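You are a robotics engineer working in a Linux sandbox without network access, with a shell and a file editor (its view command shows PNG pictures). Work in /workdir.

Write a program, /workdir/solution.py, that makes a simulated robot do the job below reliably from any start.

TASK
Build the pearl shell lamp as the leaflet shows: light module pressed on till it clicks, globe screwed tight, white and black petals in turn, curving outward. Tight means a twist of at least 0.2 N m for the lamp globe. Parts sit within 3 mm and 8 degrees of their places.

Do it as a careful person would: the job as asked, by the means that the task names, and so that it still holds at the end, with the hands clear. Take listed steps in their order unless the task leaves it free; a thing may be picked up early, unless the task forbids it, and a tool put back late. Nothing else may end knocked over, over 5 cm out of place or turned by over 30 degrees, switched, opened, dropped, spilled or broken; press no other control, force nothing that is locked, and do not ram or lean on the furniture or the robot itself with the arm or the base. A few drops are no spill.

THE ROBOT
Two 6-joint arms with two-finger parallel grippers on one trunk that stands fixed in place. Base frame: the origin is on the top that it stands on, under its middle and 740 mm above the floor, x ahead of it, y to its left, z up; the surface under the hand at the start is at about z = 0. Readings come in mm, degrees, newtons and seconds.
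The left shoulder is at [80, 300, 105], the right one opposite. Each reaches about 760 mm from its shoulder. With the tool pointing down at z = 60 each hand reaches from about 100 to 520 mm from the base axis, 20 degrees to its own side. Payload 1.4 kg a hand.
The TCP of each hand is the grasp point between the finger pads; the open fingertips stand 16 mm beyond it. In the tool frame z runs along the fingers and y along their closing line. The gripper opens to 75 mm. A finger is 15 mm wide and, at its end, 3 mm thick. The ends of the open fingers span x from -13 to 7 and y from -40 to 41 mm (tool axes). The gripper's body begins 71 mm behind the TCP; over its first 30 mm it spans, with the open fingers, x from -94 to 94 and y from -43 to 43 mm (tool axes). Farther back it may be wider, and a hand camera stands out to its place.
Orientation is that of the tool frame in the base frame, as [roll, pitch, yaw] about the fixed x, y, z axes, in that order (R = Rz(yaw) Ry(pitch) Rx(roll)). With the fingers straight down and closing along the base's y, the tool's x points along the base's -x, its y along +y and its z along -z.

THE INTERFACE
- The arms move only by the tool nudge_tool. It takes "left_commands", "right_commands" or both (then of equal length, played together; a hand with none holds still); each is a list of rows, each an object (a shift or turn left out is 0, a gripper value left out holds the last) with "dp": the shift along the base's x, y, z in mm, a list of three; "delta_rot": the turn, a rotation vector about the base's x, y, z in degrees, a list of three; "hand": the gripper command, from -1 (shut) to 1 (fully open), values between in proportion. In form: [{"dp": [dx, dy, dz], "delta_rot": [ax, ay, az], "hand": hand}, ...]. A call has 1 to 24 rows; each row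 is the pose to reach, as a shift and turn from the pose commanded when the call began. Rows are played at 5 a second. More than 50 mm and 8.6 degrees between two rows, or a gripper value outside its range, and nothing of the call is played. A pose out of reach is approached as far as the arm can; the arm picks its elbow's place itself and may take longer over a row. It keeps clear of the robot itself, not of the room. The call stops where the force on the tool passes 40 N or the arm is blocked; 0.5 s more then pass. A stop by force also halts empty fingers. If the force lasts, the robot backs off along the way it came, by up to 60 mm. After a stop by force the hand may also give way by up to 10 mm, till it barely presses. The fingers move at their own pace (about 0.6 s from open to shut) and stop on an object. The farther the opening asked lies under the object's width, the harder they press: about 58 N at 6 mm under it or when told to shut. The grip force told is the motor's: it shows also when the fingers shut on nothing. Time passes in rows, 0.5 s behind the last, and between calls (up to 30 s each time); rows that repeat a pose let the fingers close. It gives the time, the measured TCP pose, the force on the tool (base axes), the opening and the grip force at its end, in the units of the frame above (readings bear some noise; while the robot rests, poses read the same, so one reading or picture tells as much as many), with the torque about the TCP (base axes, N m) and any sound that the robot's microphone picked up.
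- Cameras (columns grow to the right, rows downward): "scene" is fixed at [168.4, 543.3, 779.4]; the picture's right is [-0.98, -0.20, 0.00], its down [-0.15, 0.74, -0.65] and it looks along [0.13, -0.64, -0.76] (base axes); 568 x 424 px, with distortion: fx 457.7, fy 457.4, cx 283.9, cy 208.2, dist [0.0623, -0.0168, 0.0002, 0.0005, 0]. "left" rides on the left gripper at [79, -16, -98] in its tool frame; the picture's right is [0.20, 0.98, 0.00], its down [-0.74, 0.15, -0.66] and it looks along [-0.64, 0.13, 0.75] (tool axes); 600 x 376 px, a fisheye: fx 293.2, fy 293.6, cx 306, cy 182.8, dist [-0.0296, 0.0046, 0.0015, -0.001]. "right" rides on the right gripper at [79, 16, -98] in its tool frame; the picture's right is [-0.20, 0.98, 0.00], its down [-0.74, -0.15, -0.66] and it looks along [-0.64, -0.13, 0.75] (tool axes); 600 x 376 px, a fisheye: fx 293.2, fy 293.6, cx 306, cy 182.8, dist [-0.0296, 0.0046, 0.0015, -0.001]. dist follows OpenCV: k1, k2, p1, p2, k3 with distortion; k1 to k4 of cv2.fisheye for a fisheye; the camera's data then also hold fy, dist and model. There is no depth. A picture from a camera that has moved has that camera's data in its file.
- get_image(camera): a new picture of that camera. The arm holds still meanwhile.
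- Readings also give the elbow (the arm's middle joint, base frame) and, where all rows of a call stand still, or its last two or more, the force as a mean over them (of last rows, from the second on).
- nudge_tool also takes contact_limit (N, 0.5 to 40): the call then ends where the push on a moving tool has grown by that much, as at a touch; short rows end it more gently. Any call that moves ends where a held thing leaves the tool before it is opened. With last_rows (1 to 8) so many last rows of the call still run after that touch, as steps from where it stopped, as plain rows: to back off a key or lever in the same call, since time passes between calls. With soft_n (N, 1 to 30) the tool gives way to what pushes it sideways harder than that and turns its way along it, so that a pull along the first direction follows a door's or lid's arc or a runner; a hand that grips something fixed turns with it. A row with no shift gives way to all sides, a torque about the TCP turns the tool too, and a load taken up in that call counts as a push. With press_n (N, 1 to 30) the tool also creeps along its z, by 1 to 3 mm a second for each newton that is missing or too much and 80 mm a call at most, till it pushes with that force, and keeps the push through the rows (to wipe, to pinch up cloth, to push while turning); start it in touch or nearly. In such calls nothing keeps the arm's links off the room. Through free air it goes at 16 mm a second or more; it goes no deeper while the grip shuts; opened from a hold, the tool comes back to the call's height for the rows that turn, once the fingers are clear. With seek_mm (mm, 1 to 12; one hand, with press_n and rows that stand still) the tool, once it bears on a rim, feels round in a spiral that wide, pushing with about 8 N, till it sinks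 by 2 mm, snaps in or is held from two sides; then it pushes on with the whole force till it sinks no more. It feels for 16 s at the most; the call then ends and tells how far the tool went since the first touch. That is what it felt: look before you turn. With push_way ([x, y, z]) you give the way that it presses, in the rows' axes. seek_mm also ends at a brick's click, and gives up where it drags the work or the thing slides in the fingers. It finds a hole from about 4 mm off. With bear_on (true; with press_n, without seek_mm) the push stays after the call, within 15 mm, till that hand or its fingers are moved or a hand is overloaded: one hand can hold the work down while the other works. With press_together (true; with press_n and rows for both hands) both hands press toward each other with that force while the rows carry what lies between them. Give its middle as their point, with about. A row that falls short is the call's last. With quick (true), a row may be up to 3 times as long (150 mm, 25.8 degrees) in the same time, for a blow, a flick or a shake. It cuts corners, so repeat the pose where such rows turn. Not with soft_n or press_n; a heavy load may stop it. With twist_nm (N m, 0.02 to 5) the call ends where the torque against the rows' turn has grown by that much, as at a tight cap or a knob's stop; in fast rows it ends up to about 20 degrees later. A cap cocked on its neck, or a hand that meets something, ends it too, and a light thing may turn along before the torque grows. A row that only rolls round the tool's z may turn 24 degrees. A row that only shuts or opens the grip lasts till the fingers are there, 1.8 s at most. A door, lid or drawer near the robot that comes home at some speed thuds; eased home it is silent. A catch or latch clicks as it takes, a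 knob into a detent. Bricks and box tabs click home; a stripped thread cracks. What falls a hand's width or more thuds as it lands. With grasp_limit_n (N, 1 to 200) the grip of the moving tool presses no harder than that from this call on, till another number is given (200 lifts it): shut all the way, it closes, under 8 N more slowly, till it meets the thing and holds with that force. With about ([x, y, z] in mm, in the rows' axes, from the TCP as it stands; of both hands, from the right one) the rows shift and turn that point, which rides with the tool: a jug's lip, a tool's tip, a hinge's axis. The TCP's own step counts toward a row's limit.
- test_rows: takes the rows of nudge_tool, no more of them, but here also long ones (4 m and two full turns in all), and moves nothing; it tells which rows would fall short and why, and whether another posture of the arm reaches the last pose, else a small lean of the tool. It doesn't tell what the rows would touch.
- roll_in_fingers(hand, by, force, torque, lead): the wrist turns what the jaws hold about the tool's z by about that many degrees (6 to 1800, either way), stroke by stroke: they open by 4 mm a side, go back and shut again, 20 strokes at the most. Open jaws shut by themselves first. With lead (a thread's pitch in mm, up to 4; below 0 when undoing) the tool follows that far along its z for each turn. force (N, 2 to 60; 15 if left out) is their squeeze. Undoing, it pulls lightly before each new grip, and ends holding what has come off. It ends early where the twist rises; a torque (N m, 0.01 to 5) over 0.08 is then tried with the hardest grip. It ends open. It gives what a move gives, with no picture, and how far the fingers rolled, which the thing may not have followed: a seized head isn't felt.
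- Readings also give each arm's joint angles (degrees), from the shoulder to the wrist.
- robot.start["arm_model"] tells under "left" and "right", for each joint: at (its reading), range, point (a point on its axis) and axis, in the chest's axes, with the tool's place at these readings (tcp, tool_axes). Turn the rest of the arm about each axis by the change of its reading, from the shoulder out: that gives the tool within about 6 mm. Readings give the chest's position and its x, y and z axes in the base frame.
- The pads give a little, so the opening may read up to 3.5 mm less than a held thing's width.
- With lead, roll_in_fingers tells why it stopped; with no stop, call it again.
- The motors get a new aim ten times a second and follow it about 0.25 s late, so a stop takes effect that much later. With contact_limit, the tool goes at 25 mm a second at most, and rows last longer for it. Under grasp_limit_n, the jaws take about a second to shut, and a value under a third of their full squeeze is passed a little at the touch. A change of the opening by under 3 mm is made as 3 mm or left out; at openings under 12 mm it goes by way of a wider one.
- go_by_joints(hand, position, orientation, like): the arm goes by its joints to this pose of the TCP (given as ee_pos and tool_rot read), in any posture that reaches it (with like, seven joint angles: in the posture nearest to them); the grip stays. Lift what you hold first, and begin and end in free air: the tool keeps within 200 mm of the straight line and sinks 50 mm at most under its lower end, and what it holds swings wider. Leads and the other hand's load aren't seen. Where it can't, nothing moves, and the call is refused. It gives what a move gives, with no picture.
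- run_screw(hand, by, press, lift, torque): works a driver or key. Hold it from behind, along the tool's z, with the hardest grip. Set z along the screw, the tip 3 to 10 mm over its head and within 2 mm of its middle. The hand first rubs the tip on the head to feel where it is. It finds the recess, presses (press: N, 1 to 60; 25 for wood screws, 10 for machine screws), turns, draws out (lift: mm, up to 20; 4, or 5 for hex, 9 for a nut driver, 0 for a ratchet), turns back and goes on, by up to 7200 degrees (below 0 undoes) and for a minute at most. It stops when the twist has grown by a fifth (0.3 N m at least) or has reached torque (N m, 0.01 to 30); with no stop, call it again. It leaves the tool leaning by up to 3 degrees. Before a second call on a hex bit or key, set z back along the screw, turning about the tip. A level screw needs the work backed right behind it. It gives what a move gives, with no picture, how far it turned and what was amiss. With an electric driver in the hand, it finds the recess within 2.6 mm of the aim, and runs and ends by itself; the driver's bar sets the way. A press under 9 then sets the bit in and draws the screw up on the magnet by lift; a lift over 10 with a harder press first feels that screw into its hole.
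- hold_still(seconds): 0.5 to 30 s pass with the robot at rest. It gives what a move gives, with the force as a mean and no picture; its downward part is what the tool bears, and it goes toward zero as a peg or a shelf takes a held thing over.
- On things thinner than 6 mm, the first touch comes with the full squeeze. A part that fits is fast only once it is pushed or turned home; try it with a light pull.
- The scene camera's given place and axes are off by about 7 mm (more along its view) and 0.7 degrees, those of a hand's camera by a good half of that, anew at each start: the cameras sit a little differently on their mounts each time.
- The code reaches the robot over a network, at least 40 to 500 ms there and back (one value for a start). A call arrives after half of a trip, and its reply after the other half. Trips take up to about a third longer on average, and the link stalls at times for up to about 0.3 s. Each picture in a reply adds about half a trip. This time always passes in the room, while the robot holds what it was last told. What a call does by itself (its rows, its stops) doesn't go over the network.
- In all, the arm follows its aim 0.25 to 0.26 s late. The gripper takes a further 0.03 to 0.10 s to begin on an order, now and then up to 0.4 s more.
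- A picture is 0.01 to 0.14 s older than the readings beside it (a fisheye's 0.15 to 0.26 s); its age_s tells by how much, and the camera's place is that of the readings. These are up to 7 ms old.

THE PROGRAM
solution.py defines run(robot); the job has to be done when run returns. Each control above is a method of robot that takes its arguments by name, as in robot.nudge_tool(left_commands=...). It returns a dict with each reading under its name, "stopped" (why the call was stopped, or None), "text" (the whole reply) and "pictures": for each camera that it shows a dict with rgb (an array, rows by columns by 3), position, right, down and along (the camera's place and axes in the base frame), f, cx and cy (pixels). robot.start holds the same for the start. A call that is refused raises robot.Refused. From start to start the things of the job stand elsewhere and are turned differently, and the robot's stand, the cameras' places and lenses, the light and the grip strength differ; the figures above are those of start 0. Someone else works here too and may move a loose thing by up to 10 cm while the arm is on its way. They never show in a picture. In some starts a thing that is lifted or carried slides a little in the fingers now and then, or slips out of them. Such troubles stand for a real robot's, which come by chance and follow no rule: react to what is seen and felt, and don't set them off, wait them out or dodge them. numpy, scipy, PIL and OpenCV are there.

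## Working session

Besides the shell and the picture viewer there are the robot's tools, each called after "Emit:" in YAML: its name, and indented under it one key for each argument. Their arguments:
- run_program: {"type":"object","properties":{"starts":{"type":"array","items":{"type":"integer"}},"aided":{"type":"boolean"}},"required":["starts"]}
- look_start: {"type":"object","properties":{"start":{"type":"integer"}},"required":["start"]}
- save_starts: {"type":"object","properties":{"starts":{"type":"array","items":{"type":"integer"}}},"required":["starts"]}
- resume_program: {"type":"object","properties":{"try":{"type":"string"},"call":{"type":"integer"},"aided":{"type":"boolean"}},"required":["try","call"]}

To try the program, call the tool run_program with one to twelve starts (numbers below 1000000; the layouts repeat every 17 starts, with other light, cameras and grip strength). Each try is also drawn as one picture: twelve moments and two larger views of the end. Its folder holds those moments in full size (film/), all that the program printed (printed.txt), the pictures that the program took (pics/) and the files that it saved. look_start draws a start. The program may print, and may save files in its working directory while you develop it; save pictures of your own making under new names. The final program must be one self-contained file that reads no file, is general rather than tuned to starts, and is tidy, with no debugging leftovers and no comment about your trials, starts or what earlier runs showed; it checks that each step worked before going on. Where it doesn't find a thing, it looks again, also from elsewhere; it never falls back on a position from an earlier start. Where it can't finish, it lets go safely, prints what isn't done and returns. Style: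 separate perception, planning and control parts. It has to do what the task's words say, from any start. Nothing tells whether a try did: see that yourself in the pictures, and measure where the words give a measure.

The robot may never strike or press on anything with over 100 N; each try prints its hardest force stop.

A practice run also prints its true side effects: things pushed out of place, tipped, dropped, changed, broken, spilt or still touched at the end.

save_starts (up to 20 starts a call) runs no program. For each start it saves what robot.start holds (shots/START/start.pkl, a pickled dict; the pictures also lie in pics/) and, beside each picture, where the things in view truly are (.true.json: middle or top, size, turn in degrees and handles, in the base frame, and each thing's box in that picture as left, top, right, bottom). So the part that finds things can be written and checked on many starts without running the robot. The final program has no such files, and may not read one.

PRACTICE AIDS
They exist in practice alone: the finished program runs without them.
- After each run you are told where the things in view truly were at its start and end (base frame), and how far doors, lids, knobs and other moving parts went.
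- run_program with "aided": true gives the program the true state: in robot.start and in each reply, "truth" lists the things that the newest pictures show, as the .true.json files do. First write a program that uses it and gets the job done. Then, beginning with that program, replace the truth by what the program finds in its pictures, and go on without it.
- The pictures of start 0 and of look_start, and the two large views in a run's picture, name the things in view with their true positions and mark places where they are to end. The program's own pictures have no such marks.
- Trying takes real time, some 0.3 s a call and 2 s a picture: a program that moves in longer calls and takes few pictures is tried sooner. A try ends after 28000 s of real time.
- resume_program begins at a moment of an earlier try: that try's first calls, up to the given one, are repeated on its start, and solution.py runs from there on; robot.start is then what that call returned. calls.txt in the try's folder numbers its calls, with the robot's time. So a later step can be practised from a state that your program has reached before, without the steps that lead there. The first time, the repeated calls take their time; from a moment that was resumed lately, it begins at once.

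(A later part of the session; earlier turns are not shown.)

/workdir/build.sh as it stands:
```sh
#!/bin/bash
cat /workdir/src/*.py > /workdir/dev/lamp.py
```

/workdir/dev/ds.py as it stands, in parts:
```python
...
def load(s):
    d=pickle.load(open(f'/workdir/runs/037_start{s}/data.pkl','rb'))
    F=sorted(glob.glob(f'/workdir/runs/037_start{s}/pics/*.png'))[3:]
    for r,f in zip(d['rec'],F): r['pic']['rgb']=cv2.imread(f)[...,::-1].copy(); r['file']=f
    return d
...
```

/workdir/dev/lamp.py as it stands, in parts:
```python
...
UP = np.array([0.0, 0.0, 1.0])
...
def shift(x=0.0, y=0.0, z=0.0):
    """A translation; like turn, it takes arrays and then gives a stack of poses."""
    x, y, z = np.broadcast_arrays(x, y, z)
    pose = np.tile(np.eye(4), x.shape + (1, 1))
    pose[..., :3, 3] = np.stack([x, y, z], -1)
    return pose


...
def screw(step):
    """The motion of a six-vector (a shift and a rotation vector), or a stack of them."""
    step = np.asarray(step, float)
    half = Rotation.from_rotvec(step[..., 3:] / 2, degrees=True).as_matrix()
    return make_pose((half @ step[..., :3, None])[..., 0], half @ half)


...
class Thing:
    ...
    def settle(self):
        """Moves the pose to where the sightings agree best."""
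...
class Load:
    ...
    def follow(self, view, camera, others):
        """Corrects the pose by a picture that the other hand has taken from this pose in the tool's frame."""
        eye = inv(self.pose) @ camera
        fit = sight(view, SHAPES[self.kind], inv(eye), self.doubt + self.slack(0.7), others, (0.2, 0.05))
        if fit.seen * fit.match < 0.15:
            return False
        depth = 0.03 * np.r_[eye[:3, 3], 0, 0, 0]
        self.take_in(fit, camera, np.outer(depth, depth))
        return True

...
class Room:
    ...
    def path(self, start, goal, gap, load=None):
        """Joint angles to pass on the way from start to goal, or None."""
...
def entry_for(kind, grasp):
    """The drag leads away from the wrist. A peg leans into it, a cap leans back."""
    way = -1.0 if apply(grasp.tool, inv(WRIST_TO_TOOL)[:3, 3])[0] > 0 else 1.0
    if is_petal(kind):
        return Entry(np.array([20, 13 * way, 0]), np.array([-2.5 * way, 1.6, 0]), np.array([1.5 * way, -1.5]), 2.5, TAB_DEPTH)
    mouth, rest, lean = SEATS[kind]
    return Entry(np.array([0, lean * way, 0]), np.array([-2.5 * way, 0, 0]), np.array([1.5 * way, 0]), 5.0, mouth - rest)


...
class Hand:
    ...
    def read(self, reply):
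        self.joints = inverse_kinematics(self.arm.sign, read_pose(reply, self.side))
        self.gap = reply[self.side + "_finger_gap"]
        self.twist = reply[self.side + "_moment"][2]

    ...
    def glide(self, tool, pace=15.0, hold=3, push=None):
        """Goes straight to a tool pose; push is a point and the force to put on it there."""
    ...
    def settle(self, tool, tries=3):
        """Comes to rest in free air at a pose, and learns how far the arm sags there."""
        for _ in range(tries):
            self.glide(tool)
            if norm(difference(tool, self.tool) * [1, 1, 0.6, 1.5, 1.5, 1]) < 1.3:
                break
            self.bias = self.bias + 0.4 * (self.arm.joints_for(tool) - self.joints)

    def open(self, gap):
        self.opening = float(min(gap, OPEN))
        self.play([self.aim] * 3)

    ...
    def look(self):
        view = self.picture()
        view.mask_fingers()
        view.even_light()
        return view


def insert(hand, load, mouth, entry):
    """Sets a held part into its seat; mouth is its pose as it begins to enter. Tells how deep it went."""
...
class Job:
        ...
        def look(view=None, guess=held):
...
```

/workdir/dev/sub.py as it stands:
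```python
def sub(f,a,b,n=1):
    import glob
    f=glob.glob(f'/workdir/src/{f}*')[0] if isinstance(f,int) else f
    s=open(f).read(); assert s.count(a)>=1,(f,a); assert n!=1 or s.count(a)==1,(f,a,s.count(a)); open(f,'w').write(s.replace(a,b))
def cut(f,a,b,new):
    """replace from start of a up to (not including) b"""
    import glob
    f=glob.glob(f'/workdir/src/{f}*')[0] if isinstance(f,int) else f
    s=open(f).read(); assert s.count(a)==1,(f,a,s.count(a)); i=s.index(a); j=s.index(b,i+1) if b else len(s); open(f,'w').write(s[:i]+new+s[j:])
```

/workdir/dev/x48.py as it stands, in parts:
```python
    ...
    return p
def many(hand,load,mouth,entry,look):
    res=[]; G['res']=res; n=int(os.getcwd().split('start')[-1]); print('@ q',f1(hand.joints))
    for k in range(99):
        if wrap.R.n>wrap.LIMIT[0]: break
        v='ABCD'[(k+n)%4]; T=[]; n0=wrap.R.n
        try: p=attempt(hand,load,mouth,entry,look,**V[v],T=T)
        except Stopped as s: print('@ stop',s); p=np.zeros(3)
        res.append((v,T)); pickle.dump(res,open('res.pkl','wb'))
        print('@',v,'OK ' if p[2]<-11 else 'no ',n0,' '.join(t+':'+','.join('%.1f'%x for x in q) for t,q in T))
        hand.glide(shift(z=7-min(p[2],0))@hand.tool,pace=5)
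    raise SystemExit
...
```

Emit:
run_program:
  starts: [136,139,142,143,144,149,150,151,152,137]
  aided: true

```text
start 136: the program ran to its end; ended at 491 s after 342 calls; force stops 0; side effects: petal white2 is still touched; picture: runs/048_start136/film.png
truly, at the start (base frame, mm): lamp base middle [367.0, -104.0, 31.0], turned 72.0 degrees; lamp battery middle [443.0, 154.0, 20.0], turned 60.0 degrees; white shell petal middle [363.0, 251.0, 10.0], turned -106.0 degrees; white shell petal middle [109.0, -126.0, 10.0], turned -64.0 degrees; white shell petal middle [218.0, -172.0, 10.0], turned 132.0 degrees; black shell petal middle [319.0, -391.0, 10.0], turned -175.0 degrees; black shell petal middle [340.0, -273.0, 16.0], turned 16.0 degrees; black shell petal middle [311.0, -527.0, 2.0], turned -172.0 degrees; light module middle [174.0, -485.0, 12.0], turned 45.0 degrees; lamp globe middle [180.0, -343.0, 29.0], turned 123.0 degrees; leaflet middle [657.0, -65.0, 133.0], turned -95.0 degrees; polished half shell middle [670.0, -550.0, 6.0], turned -90.0 degrees
truly, at the end (base frame, mm): lamp base middle [367.0, -104.0, 31.0], turned 72.0 degrees; lamp battery middle [443.0, 154.0, 20.0], turned 60.0 degrees; white shell petal middle [363.0, 251.0, 10.0], turned -106.0 degrees; white shell petal middle [392.0, -33.0, 93.0], turned -17.0 degrees; white shell petal middle [218.0, -172.0, 10.0], turned 132.0 degrees; black shell petal middle [319.0, -391.0, 10.0], turned -175.0 degrees; black shell petal middle [340.0, -273.0, 16.0], turned 16.0 degrees; black shell petal middle [311.0, -527.0, 2.0], turned -172.0 degrees; light module middle [174.0, -485.0, 12.0], turned 45.0 degrees; lamp globe middle [180.0, -343.0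, 29.0], turned 123.0 degrees; leaflet middle [657.0, -65.0, 133.0], turned -95.0 degrees
0 troubles; [342 491s] stopped by harness | [342 491s] END cpu 33

start 139: the program ran to its end; ended at 458 s after 338 calls; force stops 0; side effects: petal black2 is still touched; picture: runs/048_start139/film.png
truly, at the start (base frame, mm): lamp base middle [376.0, -18.0, 31.0], turned 4.0 degrees; lamp battery middle [275.0, 309.0, 20.0], turned -56.0 degrees; white shell petal middle [173.0, 113.0, 10.0], turned 23.0 degrees; white shell petal middle [325.0, 158.0, 10.0], turned 136.0 degrees; white shell petal middle [448.0, 161.0, 10.0], turned -171.0 degrees; black shell petal middle [547.0, -194.0, 10.0], turned -87.0 degrees; black shell petal middle [208.0, -101.0, 10.0], turned -85.0 degrees; black shell petal middle [93.0, -99.0, 10.0], turned 96.0 degrees; light module middle [565.0, -113.0, 12.0], turned -103.0 degrees; lamp globe middle [241.0, -251.0, 29.0], turned -159.0 degrees; leaflet middle [634.0, 198.0, 133.0], turned -83.0 degrees; polished half shell middle [670.0, -350.0, 6.0], turned -90.0 degrees; polished half shell middle [610.0, -500.0, 6.0], turned -20.0 degrees
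truly, at the end (base frame, mm): lamp base middle [376.0, -18.0, 31.0], turned 4.0 degrees; lamp battery middle [275.0, 309.0, 20.0], turned -56.0 degrees; white shell petal middle [173.0, 113.0, 10.0], turned 23.0 degrees; white shell petal middle [325.0, 158.0, 10.0], turned 136.0 degrees; white shell petal middle [448.0, 161.0, 10.0], turned -171.0 degrees; black shell petal middle [547.0, -194.0, 10.0], turned -87.0 degrees; black shell petal middle [344.0, -83.0, 92.0], turned 153.0 degrees; black shell petal middle [93.0, -99.0, 10.0], turned 96.0 degrees; light module middle [565.0, -113.0, 12.0], turned -103.0 degrees; lamp globe middle [241.0, -251.0, 29.0], turned -159.0 degrees; leaflet middle [634.0, 198.0, 133.0], turned -83.0 degrees; polished half shell middle [670.0, -350.0, 6.0], turned -90.0 degrees
0 troubles; [338 458s] stopped by harness | [338 458s] END cpu 43

start 142: the program ran to its end; ended at 517 s after 336 calls; force stops 0; side effects: petal white1 is still touched; picture: runs/048_start142/film.png
truly, at the start (base frame, mm): lamp base middle [417.0, 17.0, 31.0], turned -11.0 degrees; lamp battery middle [496.0, 235.0, 20.0], turned -177.0 degrees; white shell petal middle [272.0, 51.0, 10.0], turned 145.0 degrees; white shell petal middle [280.0, 396.0, 10.0], turned 78.0 degrees; white shell petal middle [115.0, -17.0, 10.0], turned -120.0 degrees; black shell petal middle [351.0, -267.0, 16.0], turned 96.0 degrees; black shell petal middle [313.0, -446.0, 10.0], turned 14.0 degrees; black shell petal middle [296.0, -278.0, 10.0], turned -48.0 degrees; light module middle [72.0, -132.0, 12.0], turned 130.0 degrees; lamp globe middle [231.0, -76.0, 29.0], turned 98.0 degrees; leaflet middle [650.0, 80.0, 133.0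], turned -95.0 degrees; polished half shell middle [670.0, -450.0, 6.0], turned -90.0 degrees; polished half shell middle [610.0, -600.0, 6.0], turned -20.0 degrees
truly, at the end (base frame, mm): lamp base middle [417.0, 17.0, 31.0], turned -11.0 degrees; lamp battery middle [496.0, 235.0, 20.0], turned -177.0 degrees; white shell petal middle [490.0, 4.0, 94.0], turned -101.0 degrees; white shell petal middle [280.0, 396.0, 10.0], turned 78.0 degrees; white shell petal middle [115.0, -17.0, 10.0], turned -120.0 degrees; black shell petal middle [351.0, -267.0, 16.0], turned 96.0 degrees; black shell petal middle [313.0, -446.0, 10.0], turned 14.0 degrees; black shell petal middle [296.0, -278.0, 10.0], turned -48.0 degrees; light module middle [72.0, -132.0, 12.0], turned 130.0 degrees; lamp globe middle [231.0, -76.0, 29.0], turned 98.0 degrees; leaflet middle [650.0, 80.0, 133.0], turned -95.0 degrees
0 troubles; [336 517s] stopped by harness | [336 517s] END cpu 35

start 143: the program ran to its end; ended at 423 s after 354 calls; force stops 0; side effects: petal black2 is still touched; picture: runs/048_start143/film.png
truly, at the start (base frame, mm): lamp base middle [160.0, 23.0, 31.0], turned -81.0 degrees; lamp battery middle [504.0, -32.0, 20.0], turned 177.0 degrees; white shell petal middle [466.0, 162.0, 10.0], turned 104.0 degrees; white shell petal middle [462.0, 302.0, 10.0], turned 4.0 degrees; white shell petal middle [337.0, -2.0, 10.0], turned 28.0 degrees; black shell petal middle [322.0, -127.0, 10.0], turned -170.0 degrees; black shell petal middle [433.0, -186.0, 10.0], turned -121.0 degrees; black shell petal middle [515.0, -443.0, 10.0], turned 92.0 degrees; light module middle [321.0, 120.0, 12.0], turned -67.0 degrees; lamp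 globe middle [479.0, 51.0, 29.0], turned 112.0 degrees; leaflet middle [658.0, 116.0, 133.0], turned -86.0 degrees; polished half shell middle [670.0, -400.0, 6.0], turned -90.0 degrees; polished half shell middle [610.0, -550.0, 6.0], turned -20.0 degrees
truly, at the end (base frame, mm): lamp base middle [160.0, 23.0, 31.0], turned -81.0 degrees; lamp battery middle [504.0, -32.0, 20.0], turned 177.0 degrees; white shell petal middle [466.0, 162.0, 10.0], turned 104.0 degrees; white shell petal middle [462.0, 302.0, 10.0], turned 4.0 degrees; white shell petal middle [337.0, -2.0, 10.0], turned 28.0 degrees; black shell petal middle [322.0, -127.0, 10.0], turned -170.0 degrees; black shell petal middle [99.0, 53.0, 96.0], turned 72.0 degrees; black shell petal middle [515.0, -443.0, 10.0], turned 92.0 degrees; light module middle [321.0, 120.0, 12.0], turned -67.0 degrees; lamp globe middle [479.0, 51.0, 29.0], turned 112.0 degrees
0 troubles; [354 423s] stopped by harness | [354 423s] END cpu 32

start 144: the program ran to its end; ended at 426 s after 331 calls; force stops 0; side effects: petal white1 is still touched; picture: runs/048_start144/film.png
truly, at the start (base frame, mm): lamp base middle [390.0, 248.0, 31.0], turned 105.0 degrees; lamp battery middle [147.0, 341.0, 20.0], turned 97.0 degrees; white shell petal middle [182.0, 490.0, 10.0], turned -16.0 degrees; white shell petal middle [352.0, 467.0, 16.0], turned -73.0 degrees; white shell petal middle [326.0, 391.0, 10.0], turned -93.0 degrees; black shell petal middle [480.0, -91.0, 10.0], turned -46.0 degrees; black shell petal middle [453.0, 40.0, 10.0], turned 47.0 degrees; black shell petal middle [255.0, -27.0, 10.0], turned -33.0 degrees; light module middle [77.0, 84.0, 12.0], turned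 75.0 degrees; lamp globe middle [191.0, 158.0, 29.0], turned -133.0 degrees; leaflet middle [616.0, 333.0, 133.0], turned -89.0 degrees; polished half shell middle [610.0, -300.0, 6.0], turned -20.0 degrees; polished half shell middle [670.0, -150.0, 6.0], turned -90.0 degrees
truly, at the end (base frame, mm): lamp base middle [388.0, 246.0, 31.0], turned 103.0 degrees; lamp battery middle [147.0, 341.0, 20.0], turned 97.0 degrees; white shell petal middle [407.0, 177.0, 91.0], turned -166.0 degrees; white shell petal middle [352.0, 467.0, 16.0], turned -73.0 degrees; white shell petal middle [326.0, 391.0, 10.0], turned -93.0 degrees; black shell petal middle [480.0, -91.0, 10.0], turned -46.0 degrees; black shell petal middle [453.0, 40.0, 10.0], turned 47.0 degrees; light module middle [77.0, 84.0, 12.0], turned 75.0 degrees; lamp globe middle [191.0, 158.0, 29.0], turned -133.0 degrees; leaflet middle [616.0, 333.0, 133.0], turned -89.0 degrees; polished half shell middle [670.0, -150.0, 6.0], turned -90.0 degrees
1 troubles; [331 426s] stopped by harness | [331 426s] END cpu 39

start 149: the program ran to its end; ended at 504 s after 349 calls; force stops 0; side effects: petal black3 is still touched; picture: runs/048_start149/film.png
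truly, at the start (base frame, mm): lamp base middle [305.0, 54.0, 31.0], turned 174.0 degrees; lamp battery middle [284.0, 215.0, 20.0], turned 153.0 degrees; white shell petal middle [224.0, 383.0, 10.0], turned -22.0 degrees; white shell petal middle [424.0, 452.0, 10.0], turned -48.0 degrees; white shell petal middle [402.0, 309.0, 10.0], turned 171.0 degrees; black shell petal middle [461.0, -212.0, 10.0], turned 29.0 degrees; black shell petal middle [319.0, -314.0, 10.0], turned -163.0 degrees; black shell petal middle [317.0, -126.0, 10.0], turned -12.0 degrees; light module middle [199.0, -139.0, 12.0], turned 4.0 degrees; lamp globe middle [127.0, 92.0, 29.0], turned 127.0 degrees; leaflet middle [632.0, 174.0, 133.0], turned -86.0 degrees; polished half shell middle [670.0, -350.0, 6.0], turned -90.0 degrees; polished half shell middle [610.0, -500.0, 6.0], turned -20.0 degrees
truly, at the end (base frame, mm): lamp base middle [305.0, 54.0, 31.0], turned 174.0 degrees; lamp battery middle [284.0, 215.0, 20.0], turned 153.0 degrees; white shell petal middle [224.0, 383.0, 10.0], turned -22.0 degrees; white shell petal middle [424.0, 452.0, 10.0], turned -48.0 degrees; white shell petal middle [402.0, 309.0, 10.0], turned 171.0 degrees; black shell petal middle [461.0, -212.0, 10.0], turned 29.0 degrees; black shell petal middle [319.0, -314.0, 10.0], turned -163.0 degrees; black shell petal middle [347.0, 111.0, 94.0], turned -33.0 degrees; light module middle [199.0, -139.0, 12.0], turned 4.0 degrees; lamp globe middle [127.0, 92.0, 29.0], turned 127.0 degrees; leaflet middle [632.0, 174.0, 133.0], turned -86.0 degrees
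0 troubles; [349 504s] stopped by harness | [349 504s] END cpu 40

start 150: the program ran to its end; ended at 550 s after 353 calls; force stops 0; side effects: petal white2 is still touched; picture: runs/048_start150/film.png
truly, at the start (base frame, mm): lamp base middle [377.0, -178.0, 31.0], turned 82.0 degrees; lamp battery middle [212.0, 132.0, 20.0], turned 53.0 degrees; white shell petal middle [219.0, -105.0, 10.0], turned 29.0 degrees; white shell petal middle [133.0, -64.0, 10.0], turned -13.0 degrees; white shell petal middle [422.0, 20.0, 10.0], turned 174.0 degrees; black shell petal middle [309.0, -513.0, 10.0], turned 29.0 degrees; black shell petal middle [417.0, -481.0, 10.0], turned 151.0 degrees; black shell petal middle [202.0, -332.0, 10.0], turned -76.0 degrees; light module middle [249.0, 45.0, 12.0], turned 29.0 degrees; lamp globe middle [185.0, -214.0, 29.0], turned 43.0 degrees; leaflet middle [618.0, 63.0, 133.0], turned -83.0 degrees; polished half shell middle [670.0, -550.0, 6.0], turned -90.0 degrees
truly, at the end (base frame, mm): lamp base middle [377.0, -178.0, 31.0], turned 82.0 degrees; lamp battery middle [212.0, 132.0, 20.0], turned 53.0 degrees; white shell petal middle [219.0, -105.0, 10.0], turned 29.0 degrees; white shell petal middle [444.0, -170.0, 96.0], turned -66.0 degrees; white shell petal middle [422.0, 20.0, 10.0], turned 174.0 degrees; black shell petal middle [309.0, -513.0, 10.0], turned 29.0 degrees; black shell petal middle [417.0, -481.0, 10.0], turned 151.0 degrees; black shell petal middle [202.0, -332.0, 10.0], turned -76.0 degrees; light module middle [249.0, 45.0, 12.0], turned 29.0 degrees; lamp globe middle [185.0, -214.0, 29.0], turned 43.0 degrees; leaflet middle [618.0, 63.0, 133.0],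 turned -83.0 degrees
3 troubles; [353 550s] stopped by harness | [353 550s] END cpu 38

start 151: the program ran to its end; ended at 433 s after 340 calls; force stops 0; side effects: petal black1 is still touched; picture: runs/048_start151/film.png
truly, at the start (base frame, mm): lamp base middle [328.0, -21.0, 31.0], turned -74.0 degrees; lamp battery middle [201.0, 203.0, 20.0], turned -63.0 degrees; white shell petal middle [394.0, 201.0, 10.0], turned -18.0 degrees; white shell petal middle [244.0, 135.0, 15.0], turned 81.0 degrees; white shell petal middle [144.0, 60.0, 10.0], turned 154.0 degrees; black shell petal middle [377.0, -399.0, 10.0], turned -145.0 degrees; black shell petal middle [76.0, -157.0, 10.0], turned 75.0 degrees; black shell petal middle [188.0, -248.0, 10.0], turned -161.0 degrees; light module middle [309.0, 129.0, 12.0], turned -8.0 degrees; lamp globe middle [497.0, -184.0, 29.0], turned 79.0 degrees; leaflet middle [588.0, 151.0, 133.0], turned -95.0 degrees; polished half shell middle [620.0, -400.0, 6.0], turned -90.0 degrees; polished half shell middle [560.0, -550.0, 6.0], turned -20.0 degrees
truly, at the end (base frame, mm): lamp base middle [328.0, -21.0, 31.0], turned -74.0 degrees; lamp battery middle [201.0, 203.0, 20.0], turned -63.0 degrees; white shell petal middle [394.0, 201.0, 10.0], turned -18.0 degrees; white shell petal middle [244.0, 135.0, 15.0], turned 81.0 degrees; white shell petal middle [144.0, 60.0, 10.0], turned 154.0 degrees; black shell petal middle [381.0, 31.0, 92.0], turned -45.0 degrees; black shell petal middle [76.0, -157.0, 10.0], turned 75.0 degrees; black shell petal middle [188.0, -248.0, 10.0], turned -161.0 degrees; light module middle [309.0, 129.0, 12.0], turned -8.0 degrees; lamp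 globe middle [497.0, -184.0, 29.0], turned 79.0 degrees; leaflet middle [588.0, 151.0, 133.0], turned -95.0 degrees
0 troubles; [340 433s] stopped by harness | [340 433s] END cpu 37

start 152: the program ran to its end; ended at 515 s after 346 calls; force stops 0; side effects: petal white2 is still touched; picture: runs/048_start152/film.png
truly, at the start (base frame, mm): lamp base middle [192.0, 44.0, 31.0], turned 164.0 degrees; lamp battery middle [254.0, 515.0, 20.0], turned -19.0 degrees; white shell petal middle [437.0, 450.0, 10.0], turned -56.0 degrees; white shell petal middle [214.0, 403.0, 10.0], turned -32.0 degrees; white shell petal middle [452.0, 113.0, 10.0], turned -23.0 degrees; black shell petal middle [364.0, -124.0, 17.0], turned 75.0 degrees; black shell petal middle [352.0, 27.0, 16.0], turned -4.0 degrees; black shell petal middle [246.0, -150.0, 10.0], turned 8.0 degrees; light module middle [120.0, -99.0, 12.0], turned -3.0 degrees; lamp globe middle [207.0, 251.0, 29.0], turned -17.0 degrees; leaflet middle [606.0, 373.0, 133.0], turned -90.0 degrees; polished half shell middle [610.0, -400.0, 6.0], turned -20.0 degrees; polished half shell middle [670.0, -250.0, 6.0], turned -90.0 degrees
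truly, at the end (base frame, mm): lamp base middle [192.0, 44.0, 31.0], turned 164.0 degrees; lamp battery middle [254.0, 515.0, 20.0], turned -19.0 degrees; white shell petal middle [437.0, 450.0, 10.0], turned -56.0 degrees; white shell petal middle [139.0, -6.0, 89.0], turned 134.0 degrees; white shell petal middle [452.0, 113.0, 10.0], turned -23.0 degrees; black shell petal middle [364.0, -124.0, 17.0], turned 75.0 degrees; black shell petal middle [352.0, 27.0, 16.0], turned -4.0 degrees; black shell petal middle [246.0, -150.0, 10.0], turned 8.0 degrees; light module middle [120.0, -99.0, 12.0], turned -3.0 degrees; lamp globe middle [207.0, 251.0, 29.0], turned -17.0 degrees
1 troubles; [346 515s] stopped by harness | [346 515s] END cpu 37

start 137: the program ran to its end; ended at 426 s after 349 calls; force stops 0; side effects: petal black3 is still touched; picture: runs/048_start137/film.png
truly, at the start (base frame, mm): lamp base middle [391.0, 34.0, 31.0], turned 66.0 degrees; lamp battery middle [220.0, 117.0, 20.0], turned 58.0 degrees; white shell petal middle [269.0, 226.0, 10.0], turned 16.0 degrees; white shell petal middle [462.0, 335.0, 10.0], turned -58.0 degrees; white shell petal middle [501.0, 446.0, 10.0], turned 68.0 degrees; black shell petal middle [468.0, -419.0, 10.0], turned 88.0 degrees; black shell petal middle [284.0, -151.0, 10.0], turned 49.0 degrees; black shell petal middle [166.0, -182.0, 10.0], turned -102.0 degrees; light module middle [510.0, -221.0, 12.0], turned -123.0 degrees; lamp globe middle [105.0, 77.0, 29.0], turned -58.0 degrees; polished half shell middle [670.0, -350.0, 6.0], turned -90.0 degrees; leaflet middle [644.0, 93.0, 133.0], turned -85.0 degrees; polished half shell middle [610.0, -500.0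, 6.0], turned -20.0 degrees
truly, at the end (base frame, mm): lamp base middle [391.0, 34.0, 31.0], turned 66.0 degrees; lamp battery middle [220.0, 117.0, 20.0], turned 58.0 degrees; white shell petal middle [269.0, 226.0, 10.0], turned 16.0 degrees; white shell petal middle [462.0, 335.0, 10.0], turned -58.0 degrees; white shell petal middle [501.0, 446.0, 10.0], turned 68.0 degrees; black shell petal middle [468.0, -419.0, 10.0], turned 88.0 degrees; black shell petal middle [284.0, -151.0, 10.0], turned 49.0 degrees; black shell petal middle [462.0, 40.0, 90.0], turned -84.0 degrees; light module middle [510.0, -221.0, 12.0], turned -123.0 degrees; lamp globe middle [105.0, 77.0, 29.0], turned -58.0 degrees; leaflet middle [644.0, 93.0, 133.0], turned -85.0 degrees; polished half shell middle [670.0, -350.0, 6.0], turned -90.0 degrees
0 troubles; [349 425s] stopped by harness | [349 425s] END cpu 37
```

```bash
cd /workdir; cat > dev/r48.py <<'EOF'
import pickle,glob,sys,numpy as np,collections
S=collections.defaultdict(list)
for r in sorted(glob.glob(f'/workdir/runs/{sys.argv[1]}_*')):
    try: res=pickle.load(open(r+'/res.pkl','rb'))
    except Exception: print(r,'none'); continue
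    q=[l for l in open(r+'/out.txt') if l.startswith('@ q')]; f=[l for l in open(r+'/out.txt') if 'FITP' in l]
    ok=[T[-1][1] for v,T in res if T and T[-1][1][2]<-11]
    print(r[-3:],' '.join(v+('+' if T and T[-1][1][2]<-11 else '-') for v,T in res),'seat',np.round(np.mean(ok,0),1) if ok else '',q[-1][4:-1],f[-1].split('az')[1][:-1])
    for v,T in res: S[v].append((bool(T) and T[-1][1][2]<-11,len(T)))
for v in sorted(S): a=np.array(S[v]); print(v,a[:,0].sum(),'/',len(a),'looks %.1f'%a[:,1].mean())
EOF
python dev/r48.py 048
```

```text
136 A- B+ C+ D+ A+ B+ C+ D+ A+ B- C- D+ A+ B+ seat [  2.8   2.3 -13.6] [ 49.8 28.9 68.8 51.4 102.3 31.7]  72 down 48.6
137 B- C+ D+ A+ B+ C- D+ A+ B+ C+ D+ seat [ -0.2  -0.1 -12.3] [ 24. 26.7 78.2 50.2 48.5 -39.2]  5 down 62.3
139 D+ A+ B+ C+ D+ A+ B+ C+ D+ seat [  1.9   0.1 -12. ] [39.2 17. 83.2 69.1 98.1 60.3]  -116 down 25.4
142 C+ D+ A+ B+ C+ D+ A+ B+ C+ D+ A+ B- C+ D+ seat [  0.4   1.1 -12.4] [ 28.1 36.8 63.8 49. 51.4 -38.1]  -11 down 62.3
143 D+ A- B- C- D- A- B- C- D- A- seat [  5.9   1.1 -11.5] [ 76.2 -18.9 122.5 45.6 73.4 -33.6]  159 down 49.9
144 A- B+ C+ D+ A+ B- C- D- A- B- C- seat [  1.5   0.9 -12.2] [ 64.9 45.6 57.7 24.6 134.8 39.5]  -76 down 76.6
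149 B+ C+ D- A- B- C- D- A- B- C- D- A- seat [ -1.   -0.4 -11.6] [33.5 8.5 94. 56.6 82.8 5.6]  55 down 38.9
150 C- seat  [ 48. 47.5 46.4 43.5 75.3 -10.9]  22 down 61.
151 D- A+ B- C- D+ A+ B+ C- D+ A+ B+ C- D+ seat [ -0.7  -0.7 -12. ] [41.7 28.1 67.7 64.4 84.3 4.2]  46 down 37.9
152 A+ B- C- D- A+ seat [  2.5  -1.2 -12.1] [ 66.1 5. 99.4 71.1 86.7 108.4]  -136 down 28.7
A 16 / 25 looks 9.2
B 13 / 24 looks 7.7
C 12 / 25 looks 8.9
D 18 / 26 looks 8.3
```

```bash
cd /workdir; for s in 143 149 152 144 151; do echo $s; grep "^@ [ABCD]" runs/048_start$s/out.txt | head -6 | cut -c3-230; done; echo; grep -h "^@ [ABCD] no" runs/048_start{136,137,142}/out.txt | cut -c3-200;  grep -h "Trying\|@ stop" runs/048_*/out.txt
```

```text
143
D OK  83 h:-3.7,2.3,6.1 L:-3.1,3.2,3.1 1:1.6,0.9,0.3 u:2.4,0.6,-1.7 2:2.6,0.6,-2.6 2:3.2,0.5,-2.6 2:3.2,0.2,-2.5 s:5.2,0.8,-4.5 p:5.9,1.2,-10.4 p:5.6,1.1,-11.5 p:5.9,1.1,-11.5
A no  110 h:-3.9,3.6,6.2 L:-4.2,4.3,4.4 1:-5.5,3.8,4.0 1:-0.4,-0.3,4.5 1:-0.1,0.4,4.5 u:-0.2,3.4,4.1 2:0.6,0.3,4.1 2:-0.2,1.0,3.8 2:-0.5,0.5,3.5 s:0.9,0.8,3.2
B no  137 h:-9.4,2.0,7.4 h:-3.1,2.0,7.2 L:-3.0,2.0,3.0 1:-0.1,1.1,1.8 1:0.8,1.1,1.6 1:3.2,-2.5,4.9
C no  153 h:-2.6,2.7,7.5 L:-2.7,2.9,4.5 1:1.8,-0.7,4.9 1:1.2,-0.4,5.1 1:-0.3,-0.7,4.7 u:-0.3,1.0,4.0 2:1.0,0.1,3.8 2:1.7,-0.3,4.6 2:0.7,-0.8,4.8 s:1.6,-1.1,4.5
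D no  180 h:-5.2,1.8,8.4 h:-5.7,2.2,8.4 L:-2.6,1.5,4.0 1:0.8,1.6,3.0 1:1.6,1.9,3.0 1:1.5,1.9,3.0 u:3.4,2.3,3.3 2:3.2,1.3,3.1 2:2.9,1.1,2.9 2:0.6,0.7,2.2 s:6.3,1.7,3.6
A no  209 h:-6.9,0.7,7.2 h:-3.5,1.4,6.7 L:-0.8,1.3,3.2 1:1.9,1.9,2.8 1:1.7,1.9,2.7 1:1.8,1.8,2.6 u:4.1,1.7,3.2 2:4.1,1.1,4.8 2:1.4,0.8,5.6 2:-3.3,-0.8,5.4 s:-1.1,0.1,5.1
149
B OK  89 h:-2.2,1.0,6.2 L:-2.2,1.8,1.4 1:-1.3,0.5,-0.9 u:-1.2,0.4,-4.0 s:-0.5,0.8,-10.8 p:-1.0,-0.2,-11.8 p:-1.0,-0.4,-11.8
C OK  105 h:-3.7,2.2,5.7 L:-3.5,1.3,2.2 1:-1.4,0.0,-1.0 u:-1.7,0.2,-3.7 s:-0.7,0.5,-9.2 p:-1.5,-0.6,-11.6 p:-1.1,-0.5,-11.5
D no  121 h:-0.8,-0.5,4.7 h:-1.8,1.3,6.2 L:-1.0,1.8,3.6 1:-0.8,1.0,3.7 1:4.0,-2.8,3.8
A no  134 h:-1.0,0.8,6.5 L:-2.2,0.9,2.9 1:-3.1,0.4,2.4 1:-3.0,-0.0,2.9 1:2.4,-1.0,3.3 u:2.3,-1.4,4.0 2:2.6,-1.2,3.7 2:0.7,-1.5,3.9 2:0.9,-1.1,4.2 s:0.5,-1.3,2.0
B no  161 h:-3.1,1.6,5.4 L:-4.4,2.5,3.5 1:-4.4,1.7,3.9 1:-0.7,0.5,3.9 1:0.6,-2.3,3.1
C no  175 h:-0.3,1.5,5.8 L:-0.3,1.1,3.6 1:-0.1,0.4,4.5 1:1.6,-1.2,4.6 1:1.6,-1.6,4.8 u:2.0,-1.4,4.5 2:2.2,-1.8,4.5 2:1.9,-2.1,4.0 2:0.9,-2.4,3.9
152
A OK  83 h:-3.2,1.4,6.4 L:-2.6,1.1,4.5 1:-0.2,0.1,2.2 u:-1.9,0.0,-1.5 2:-1.0,0.2,-3.2 2:-1.1,0.7,-3.0 2:-0.9,0.9,-3.1 s:-1.4,-1.3,-8.7 p:0.1,-1.0,-11.3 p:0.4,-1.1,-11.6
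B OK  108 h:-3.6,1.4,6.1 L:-2.2,1.3,3.5 1:-0.4,0.3,1.3 u:-1.2,-0.7,-3.3 s:-1.3,-0.6,-7.7 p:-0.3,-1.1,-11.8 p:0.0,-1.6,-12.0
C no  124 h:-5.1,3.9,5.3 h:-3.9,3.5,5.5 L:-3.3,4.2,3.4 1:-2.0,3.3,4.3 1:0.9,0.0,3.2 1:1.6,-0.5,3.1 u:0.5,-0.6,2.5 2:0.5,-0.5,2.5 2:-0.1,-0.7,2.0 2:0.4,-0.3,2.3 s:-1.1,-0.1,-1.1
D OK  153 h:-4.7,3.0,7.1 h:-3.0,1.8,6.2 L:-3.3,0.9,6.0 1:0.6,-0.3,2.4 u:-0.6,0.5,-0.4 2:-0.1,-0.6,-1.7 2:-0.2,0.1,-1.3 2:0.0,0.5,-0.6 s:-1.0,0.1,-2.9 p:-0.4,-0.9,-8.8 p:0.4,-1.7,-11.2 p:1.3,-1.4,-11.4
A OK  182 h:-3.3,1.8,7.5 L:-3.1,2.0,5.8 1:2.4,-0.0,3.1 u:-0.5,-0.7,-0.9 2:-0.7,-0.2,-0.5 2:0.0,-0.2,-0.6 2:-0.2,-0.2,-2.1 s:-0.6,-1.7,-6.1 p:-0.0,-1.7,-10.9 p:0.8,-1.7,-11.4
B no  207 h:-2.8,1.7,5.8 L:-2.1,1.4,4.1 1:-1.0,0.9,4.0
144
A no  102 h:-2.9,0.7,5.7 L:-1.2,1.6,1.4 1:3.5,-1.4,1.4 1:3.8,-1.5,1.2 1:2.5,0.1,0.6 u:3.1,0.8,-0.3 2:2.4,0.3,0.0 2:3.7,0.1,0.4 2:2.5,0.2,0.1 s:-0.3,-0.2,-3.2 p:-0.5,-0.7,-5.2 p:-0.2,-0.9,-7.1 p:0.2,-1.4,-8.9 p:-0.1,-1.1,-10.2
B OK  137 h:-2.8,0.5,7.0 L:-0.8,2.5,-1.2 u:1.6,2.4,-4.7 s:0.4,-0.3,-9.7 p:-0.1,-0.3,-11.1 p:0.3,-0.5,-11.1
C OK  150 h:-3.1,3.9,6.1 L:-3.6,2.3,-0.9 1:1.2,2.5,-3.2 u:2.8,3.3,-6.0 s:2.1,0.7,-10.0 p:1.7,0.6,-12.7
D OK  164 h:-4.5,0.4,6.7 L:-3.7,3.7,-1.5 u:0.4,3.8,-2.8 2:2.1,3.3,-4.2 s:2.1,1.6,-9.0 p:2.5,1.9,-11.9 p:2.1,1.7,-12.0
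A OK  180 h:-2.0,2.0,5.5 L:-3.6,3.4,-0.9 u:-0.2,4.5,-3.2 2:0.6,3.1,-4.9 s:2.2,2.0,-9.7 p:1.8,2.0,-13.1
B no  194 h:-1.5,1.3,6.7 L:0.3,3.3,0.4 1:3.6,-1.9,0.7 1:2.3,-1.5,1.2 1:3.6,-1.0,0.6 u:5.8,-0.5,0.0 2:5.3,-1.9,0.2 2:5.0,-2.2,0.4
151
D no  84 h:-2.1,3.0,6.4 L:-4.2,2.5,2.0 1:-0.1,0.1,1.4 1:1.1,-0.7,2.2 1:3.7,-2.9,2.5
A OK  98 h:-2.0,1.3,6.0 L:-3.2,1.1,-0.5 1:-1.0,-0.1,-1.2 u:-0.4,0.6,-3.4 s:-0.1,0.6,-10.0 p:-0.7,-0.8,-12.1
B no  112 h:-2.8,0.6,8.5 L:-2.1,1.3,1.3 1:-0.3,-0.4,1.6 1:1.2,-0.9,2.2 1:2.0,-1.3,2.5 u:2.0,-1.1,3.1 2:2.8,-1.1,3.1 2:3.0,-0.4,2.9 2:2.0,-0.8,2.9 s:1.5,-1.0,1.5
C no  139 h:-2.0,2.2,5.5 L:-2.8,2.2,2.6 1:2.6,-2.1,2.6 1:3.6,-1.6,2.5 1:3.2,-2.2,2.5 u:3.4,-2.2,2.8 2:2.9,-2.2,2.7 2:2.7,-1.7,2.9 2:2.3,-2.0,2.8 s:1.3,-2.4,1.6
D OK  166 h:-2.8,0.9,7.2 L:-1.5,1.0,0.6 1:-0.5,0.5,-1.3 u:-0.7,0.7,-3.5 s:0.1,1.1,-10.4 p:-1.1,-0.9,-11.8 p:-1.1,-1.2,-11.6
A OK  182 h:-1.8,0.7,8.3 L:-1.5,1.2,-0.1 1:-0.7,0.5,-1.3 u:-0.6,1.1,-2.8 2:-1.4,-0.2,-2.7 2:-1.2,-0.1,-3.0 2:-1.2,-0.2,-2.7 s:-0.1,1.0,-10.0 p:-1.0,-0.9,-11.8 p:-1.1,-1.1,-11.6

A no  80 h:-2.7,2.3,6.1 L:-3.4,3.2,1.0 1:1.9,-0.1,1.2 1:2.4,-0.4,1.2 1:2.5,-0.4,1.2 u:2.6,-0.0,0.7 2:2.0,-0.2,0.6 2:1.3,-0.3,0.7 2:2.1,-0.3,0.8 s:1.7,1.0,-1.7
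B no  243 h:-3.1,2.8,6.9 L:-4.6,3.6,0.6 1:-0.2,1.5,0.9 1:3.1,-2.4,1.6
C no  254 h:-3.5,4.8,5.0 h:-2.5,3.2,5.2 L:-2.4,3.5,1.2 1:4.7,-1.7,1.5 1:5.1,-1.8,1.5 1:2.7,-0.5,1.5 u:3.0,-0.3,1.1 2:2.1,-1.5,1.7 2:2.5,-1.4,1.5 2:1.6,-1.2,1.3 s:2.6,-0.8,-0.2
B no  83 h:-3.9,1.0,6.1 L:-3.3,1.6,1.9 1:1.9,-0.4,2.9 1:1.7,-1.3,2.8 1:2.6,-2.0,3.1 u:4.1,4.4,2.7 2:1.4,-2.4,2.8
C no  200 h:-1.7,3.2,7.4 L:-2.2,1.4,3.0 1:2.1,-1.3,2.8 1:2.3,-1.2,3.0 1:2.2,-0.9,3.0 u:2.3,0.4,2.9 2:2.2,-0.5,2.8 2:2.8,0.3,3.2 2:1.2,-2.6,3.8
B no  277 h:-2.4,0.3,6.2 L:-3.6,2.3,1.8 1:-0.3,1.9,0.2 u:2.1,4.4,2.7 2:1.1,1.5,1.4 2:2.3,1.4,2.0 2:1.6,-0.1,3.3 s:1.1,0.1,0.8
Trying again: the left arm stopped: stopped in row 6 (left hand): the held thing left the tool; the commanded pose is now the measured one.
Trying again: the right arm stopped: out of reach.
Trying again: the lamp had to be looked for.
Trying again: the left arm can't reach its goal.
@ stop the right arm stopped: out of reach
Trying again: the right arm stopped: out of reach.
@ stop the right arm stopped: out of reach
```

```bash
cd /workdir
python - <<'EOF'
import sys; sys.path.insert(0,'dev')
from sub import *
sub(25,"depth = 0.03 * np.r_[eye[:3, 3], 0, 0, 0]","depth = 0.3 * np.r_[eye[:3, 3], 0, 0, 0]")
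sub(35,"np.array([20, 13 * way, 0]), np.array([-2.5 * way, 1.6, 0])","np.array([20, 15 * way, 0]), np.array([-3.2 * way, 1.2, 0])")
s=open('dev/x48.py').read()
i=s.index("V={"); j=s.index("def many")
s=s[:i]+'''V={'A':dict(plan=[(-3.5,-1),(-3.5,-.3),(-2.5,.5),(1.5,2.5),(-2,0)]),'B':dict(plan=None),'C':dict(plan=[(-1.5,0),(-1.5,1),(1.2,2.5),(-1.5,0.3),(-2.5,1)]),'D':dict(plan=None,rx=15)}
def attempt(hand,load,mouth,entry,look,plan,T,rx=20):
    m=np.array([np.sign(entry.drag[0]),1,1]); ry=15
    def tool(p,lean): return mouth@shift(*(m*p))@screw(np.r_[0,0,0,lean[0],lean[1]*m[0],0])@inv(load.pose)
    def see(tag,pressed=True):
        p=look(pressed)*m; T.append((tag,p)); return p
    L=(rx,ry); top=7.5*np.sin(np.radians(ry))+2*np.sin(np.radians(rx)); land=np.array([-3.2,1.2,top])
    for _ in range(2):
        hand.settle(tool(land+4*UP,L),tries=1); p=see('h',False)
        if norm(p-land-4*UP)<2.5: break
    hand.glide(tool(land-[0,.5,4],L),2.); p=see('L')
    def hop(up,down,L,tag):
        hand.glide(tool(up,L),6.,hold=1); hand.glide(tool(down,L),2.5,hold=2); return see(tag)
    seen=[p]; Y=np.linspace(-3,3,31)
    for k in range(5):
        if p[2]<top-2.6 or p[2]<max(q[2] for q in seen)-2.1: break
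        if plan:
            y,lift=plan[k]
            if p[1]<-1.5: y,lift=1.2,2.5
            p=hop([-3.2,y,p[2]+lift],[-3.2,min(y,0.5),p[2]-4],L,'1')
        else:
            w=np.exp(-(Y/1.5)**2/2)*np.prod([1-.85*np.exp(-((Y-q[1])/.7)**2) for q in seen],0); y=Y[w.argmax()]
            p=hop([-3.2,y+.5,max(q[2] for q in seen)+2.5],[-3.2,y-1,p[2]-4],L,'t')
        seen.append(p)
    L=(7,13); hand.glide(tool(np.r_[p[:2]+[1,-1],p[2]-4],L),3.); p=see('u'); z0=p[2]
    for lift in (0,.7,1.4):
        if p[2]<-3.6 or p[2]<z0-2 or p[2]>1.5: break
        p=hop([3.5,p[1],p[2]+lift],[3.5,p[1],p[2]-4],L,'2')
    L=(0,0); hand.glide(tool(np.r_[p[:2],p[2]-5],L),3.); p=see('s')
    for k in range(4):
        if p[2]<-11 or p[2]>-1.5: break
        z=p[2]; hand.glide(tool(np.r_[p[:2],max(p[2]-8,-15.5)],L),3.); p=see('p')
        if p[2]>z-1: break
    return p
'''+s[j:]
s=s.replace("p[2]<-11 else 'no '","p[2]<-9 else 'no '")
open('dev/x48.py','w').write(s)
s=open('dev/r48.py').read().replace('<-11','<-9'); open('dev/r48.py','w').write(s)
EOF
./build.sh; cd dev && python -c "import x48"
```

```text
(no output)
```

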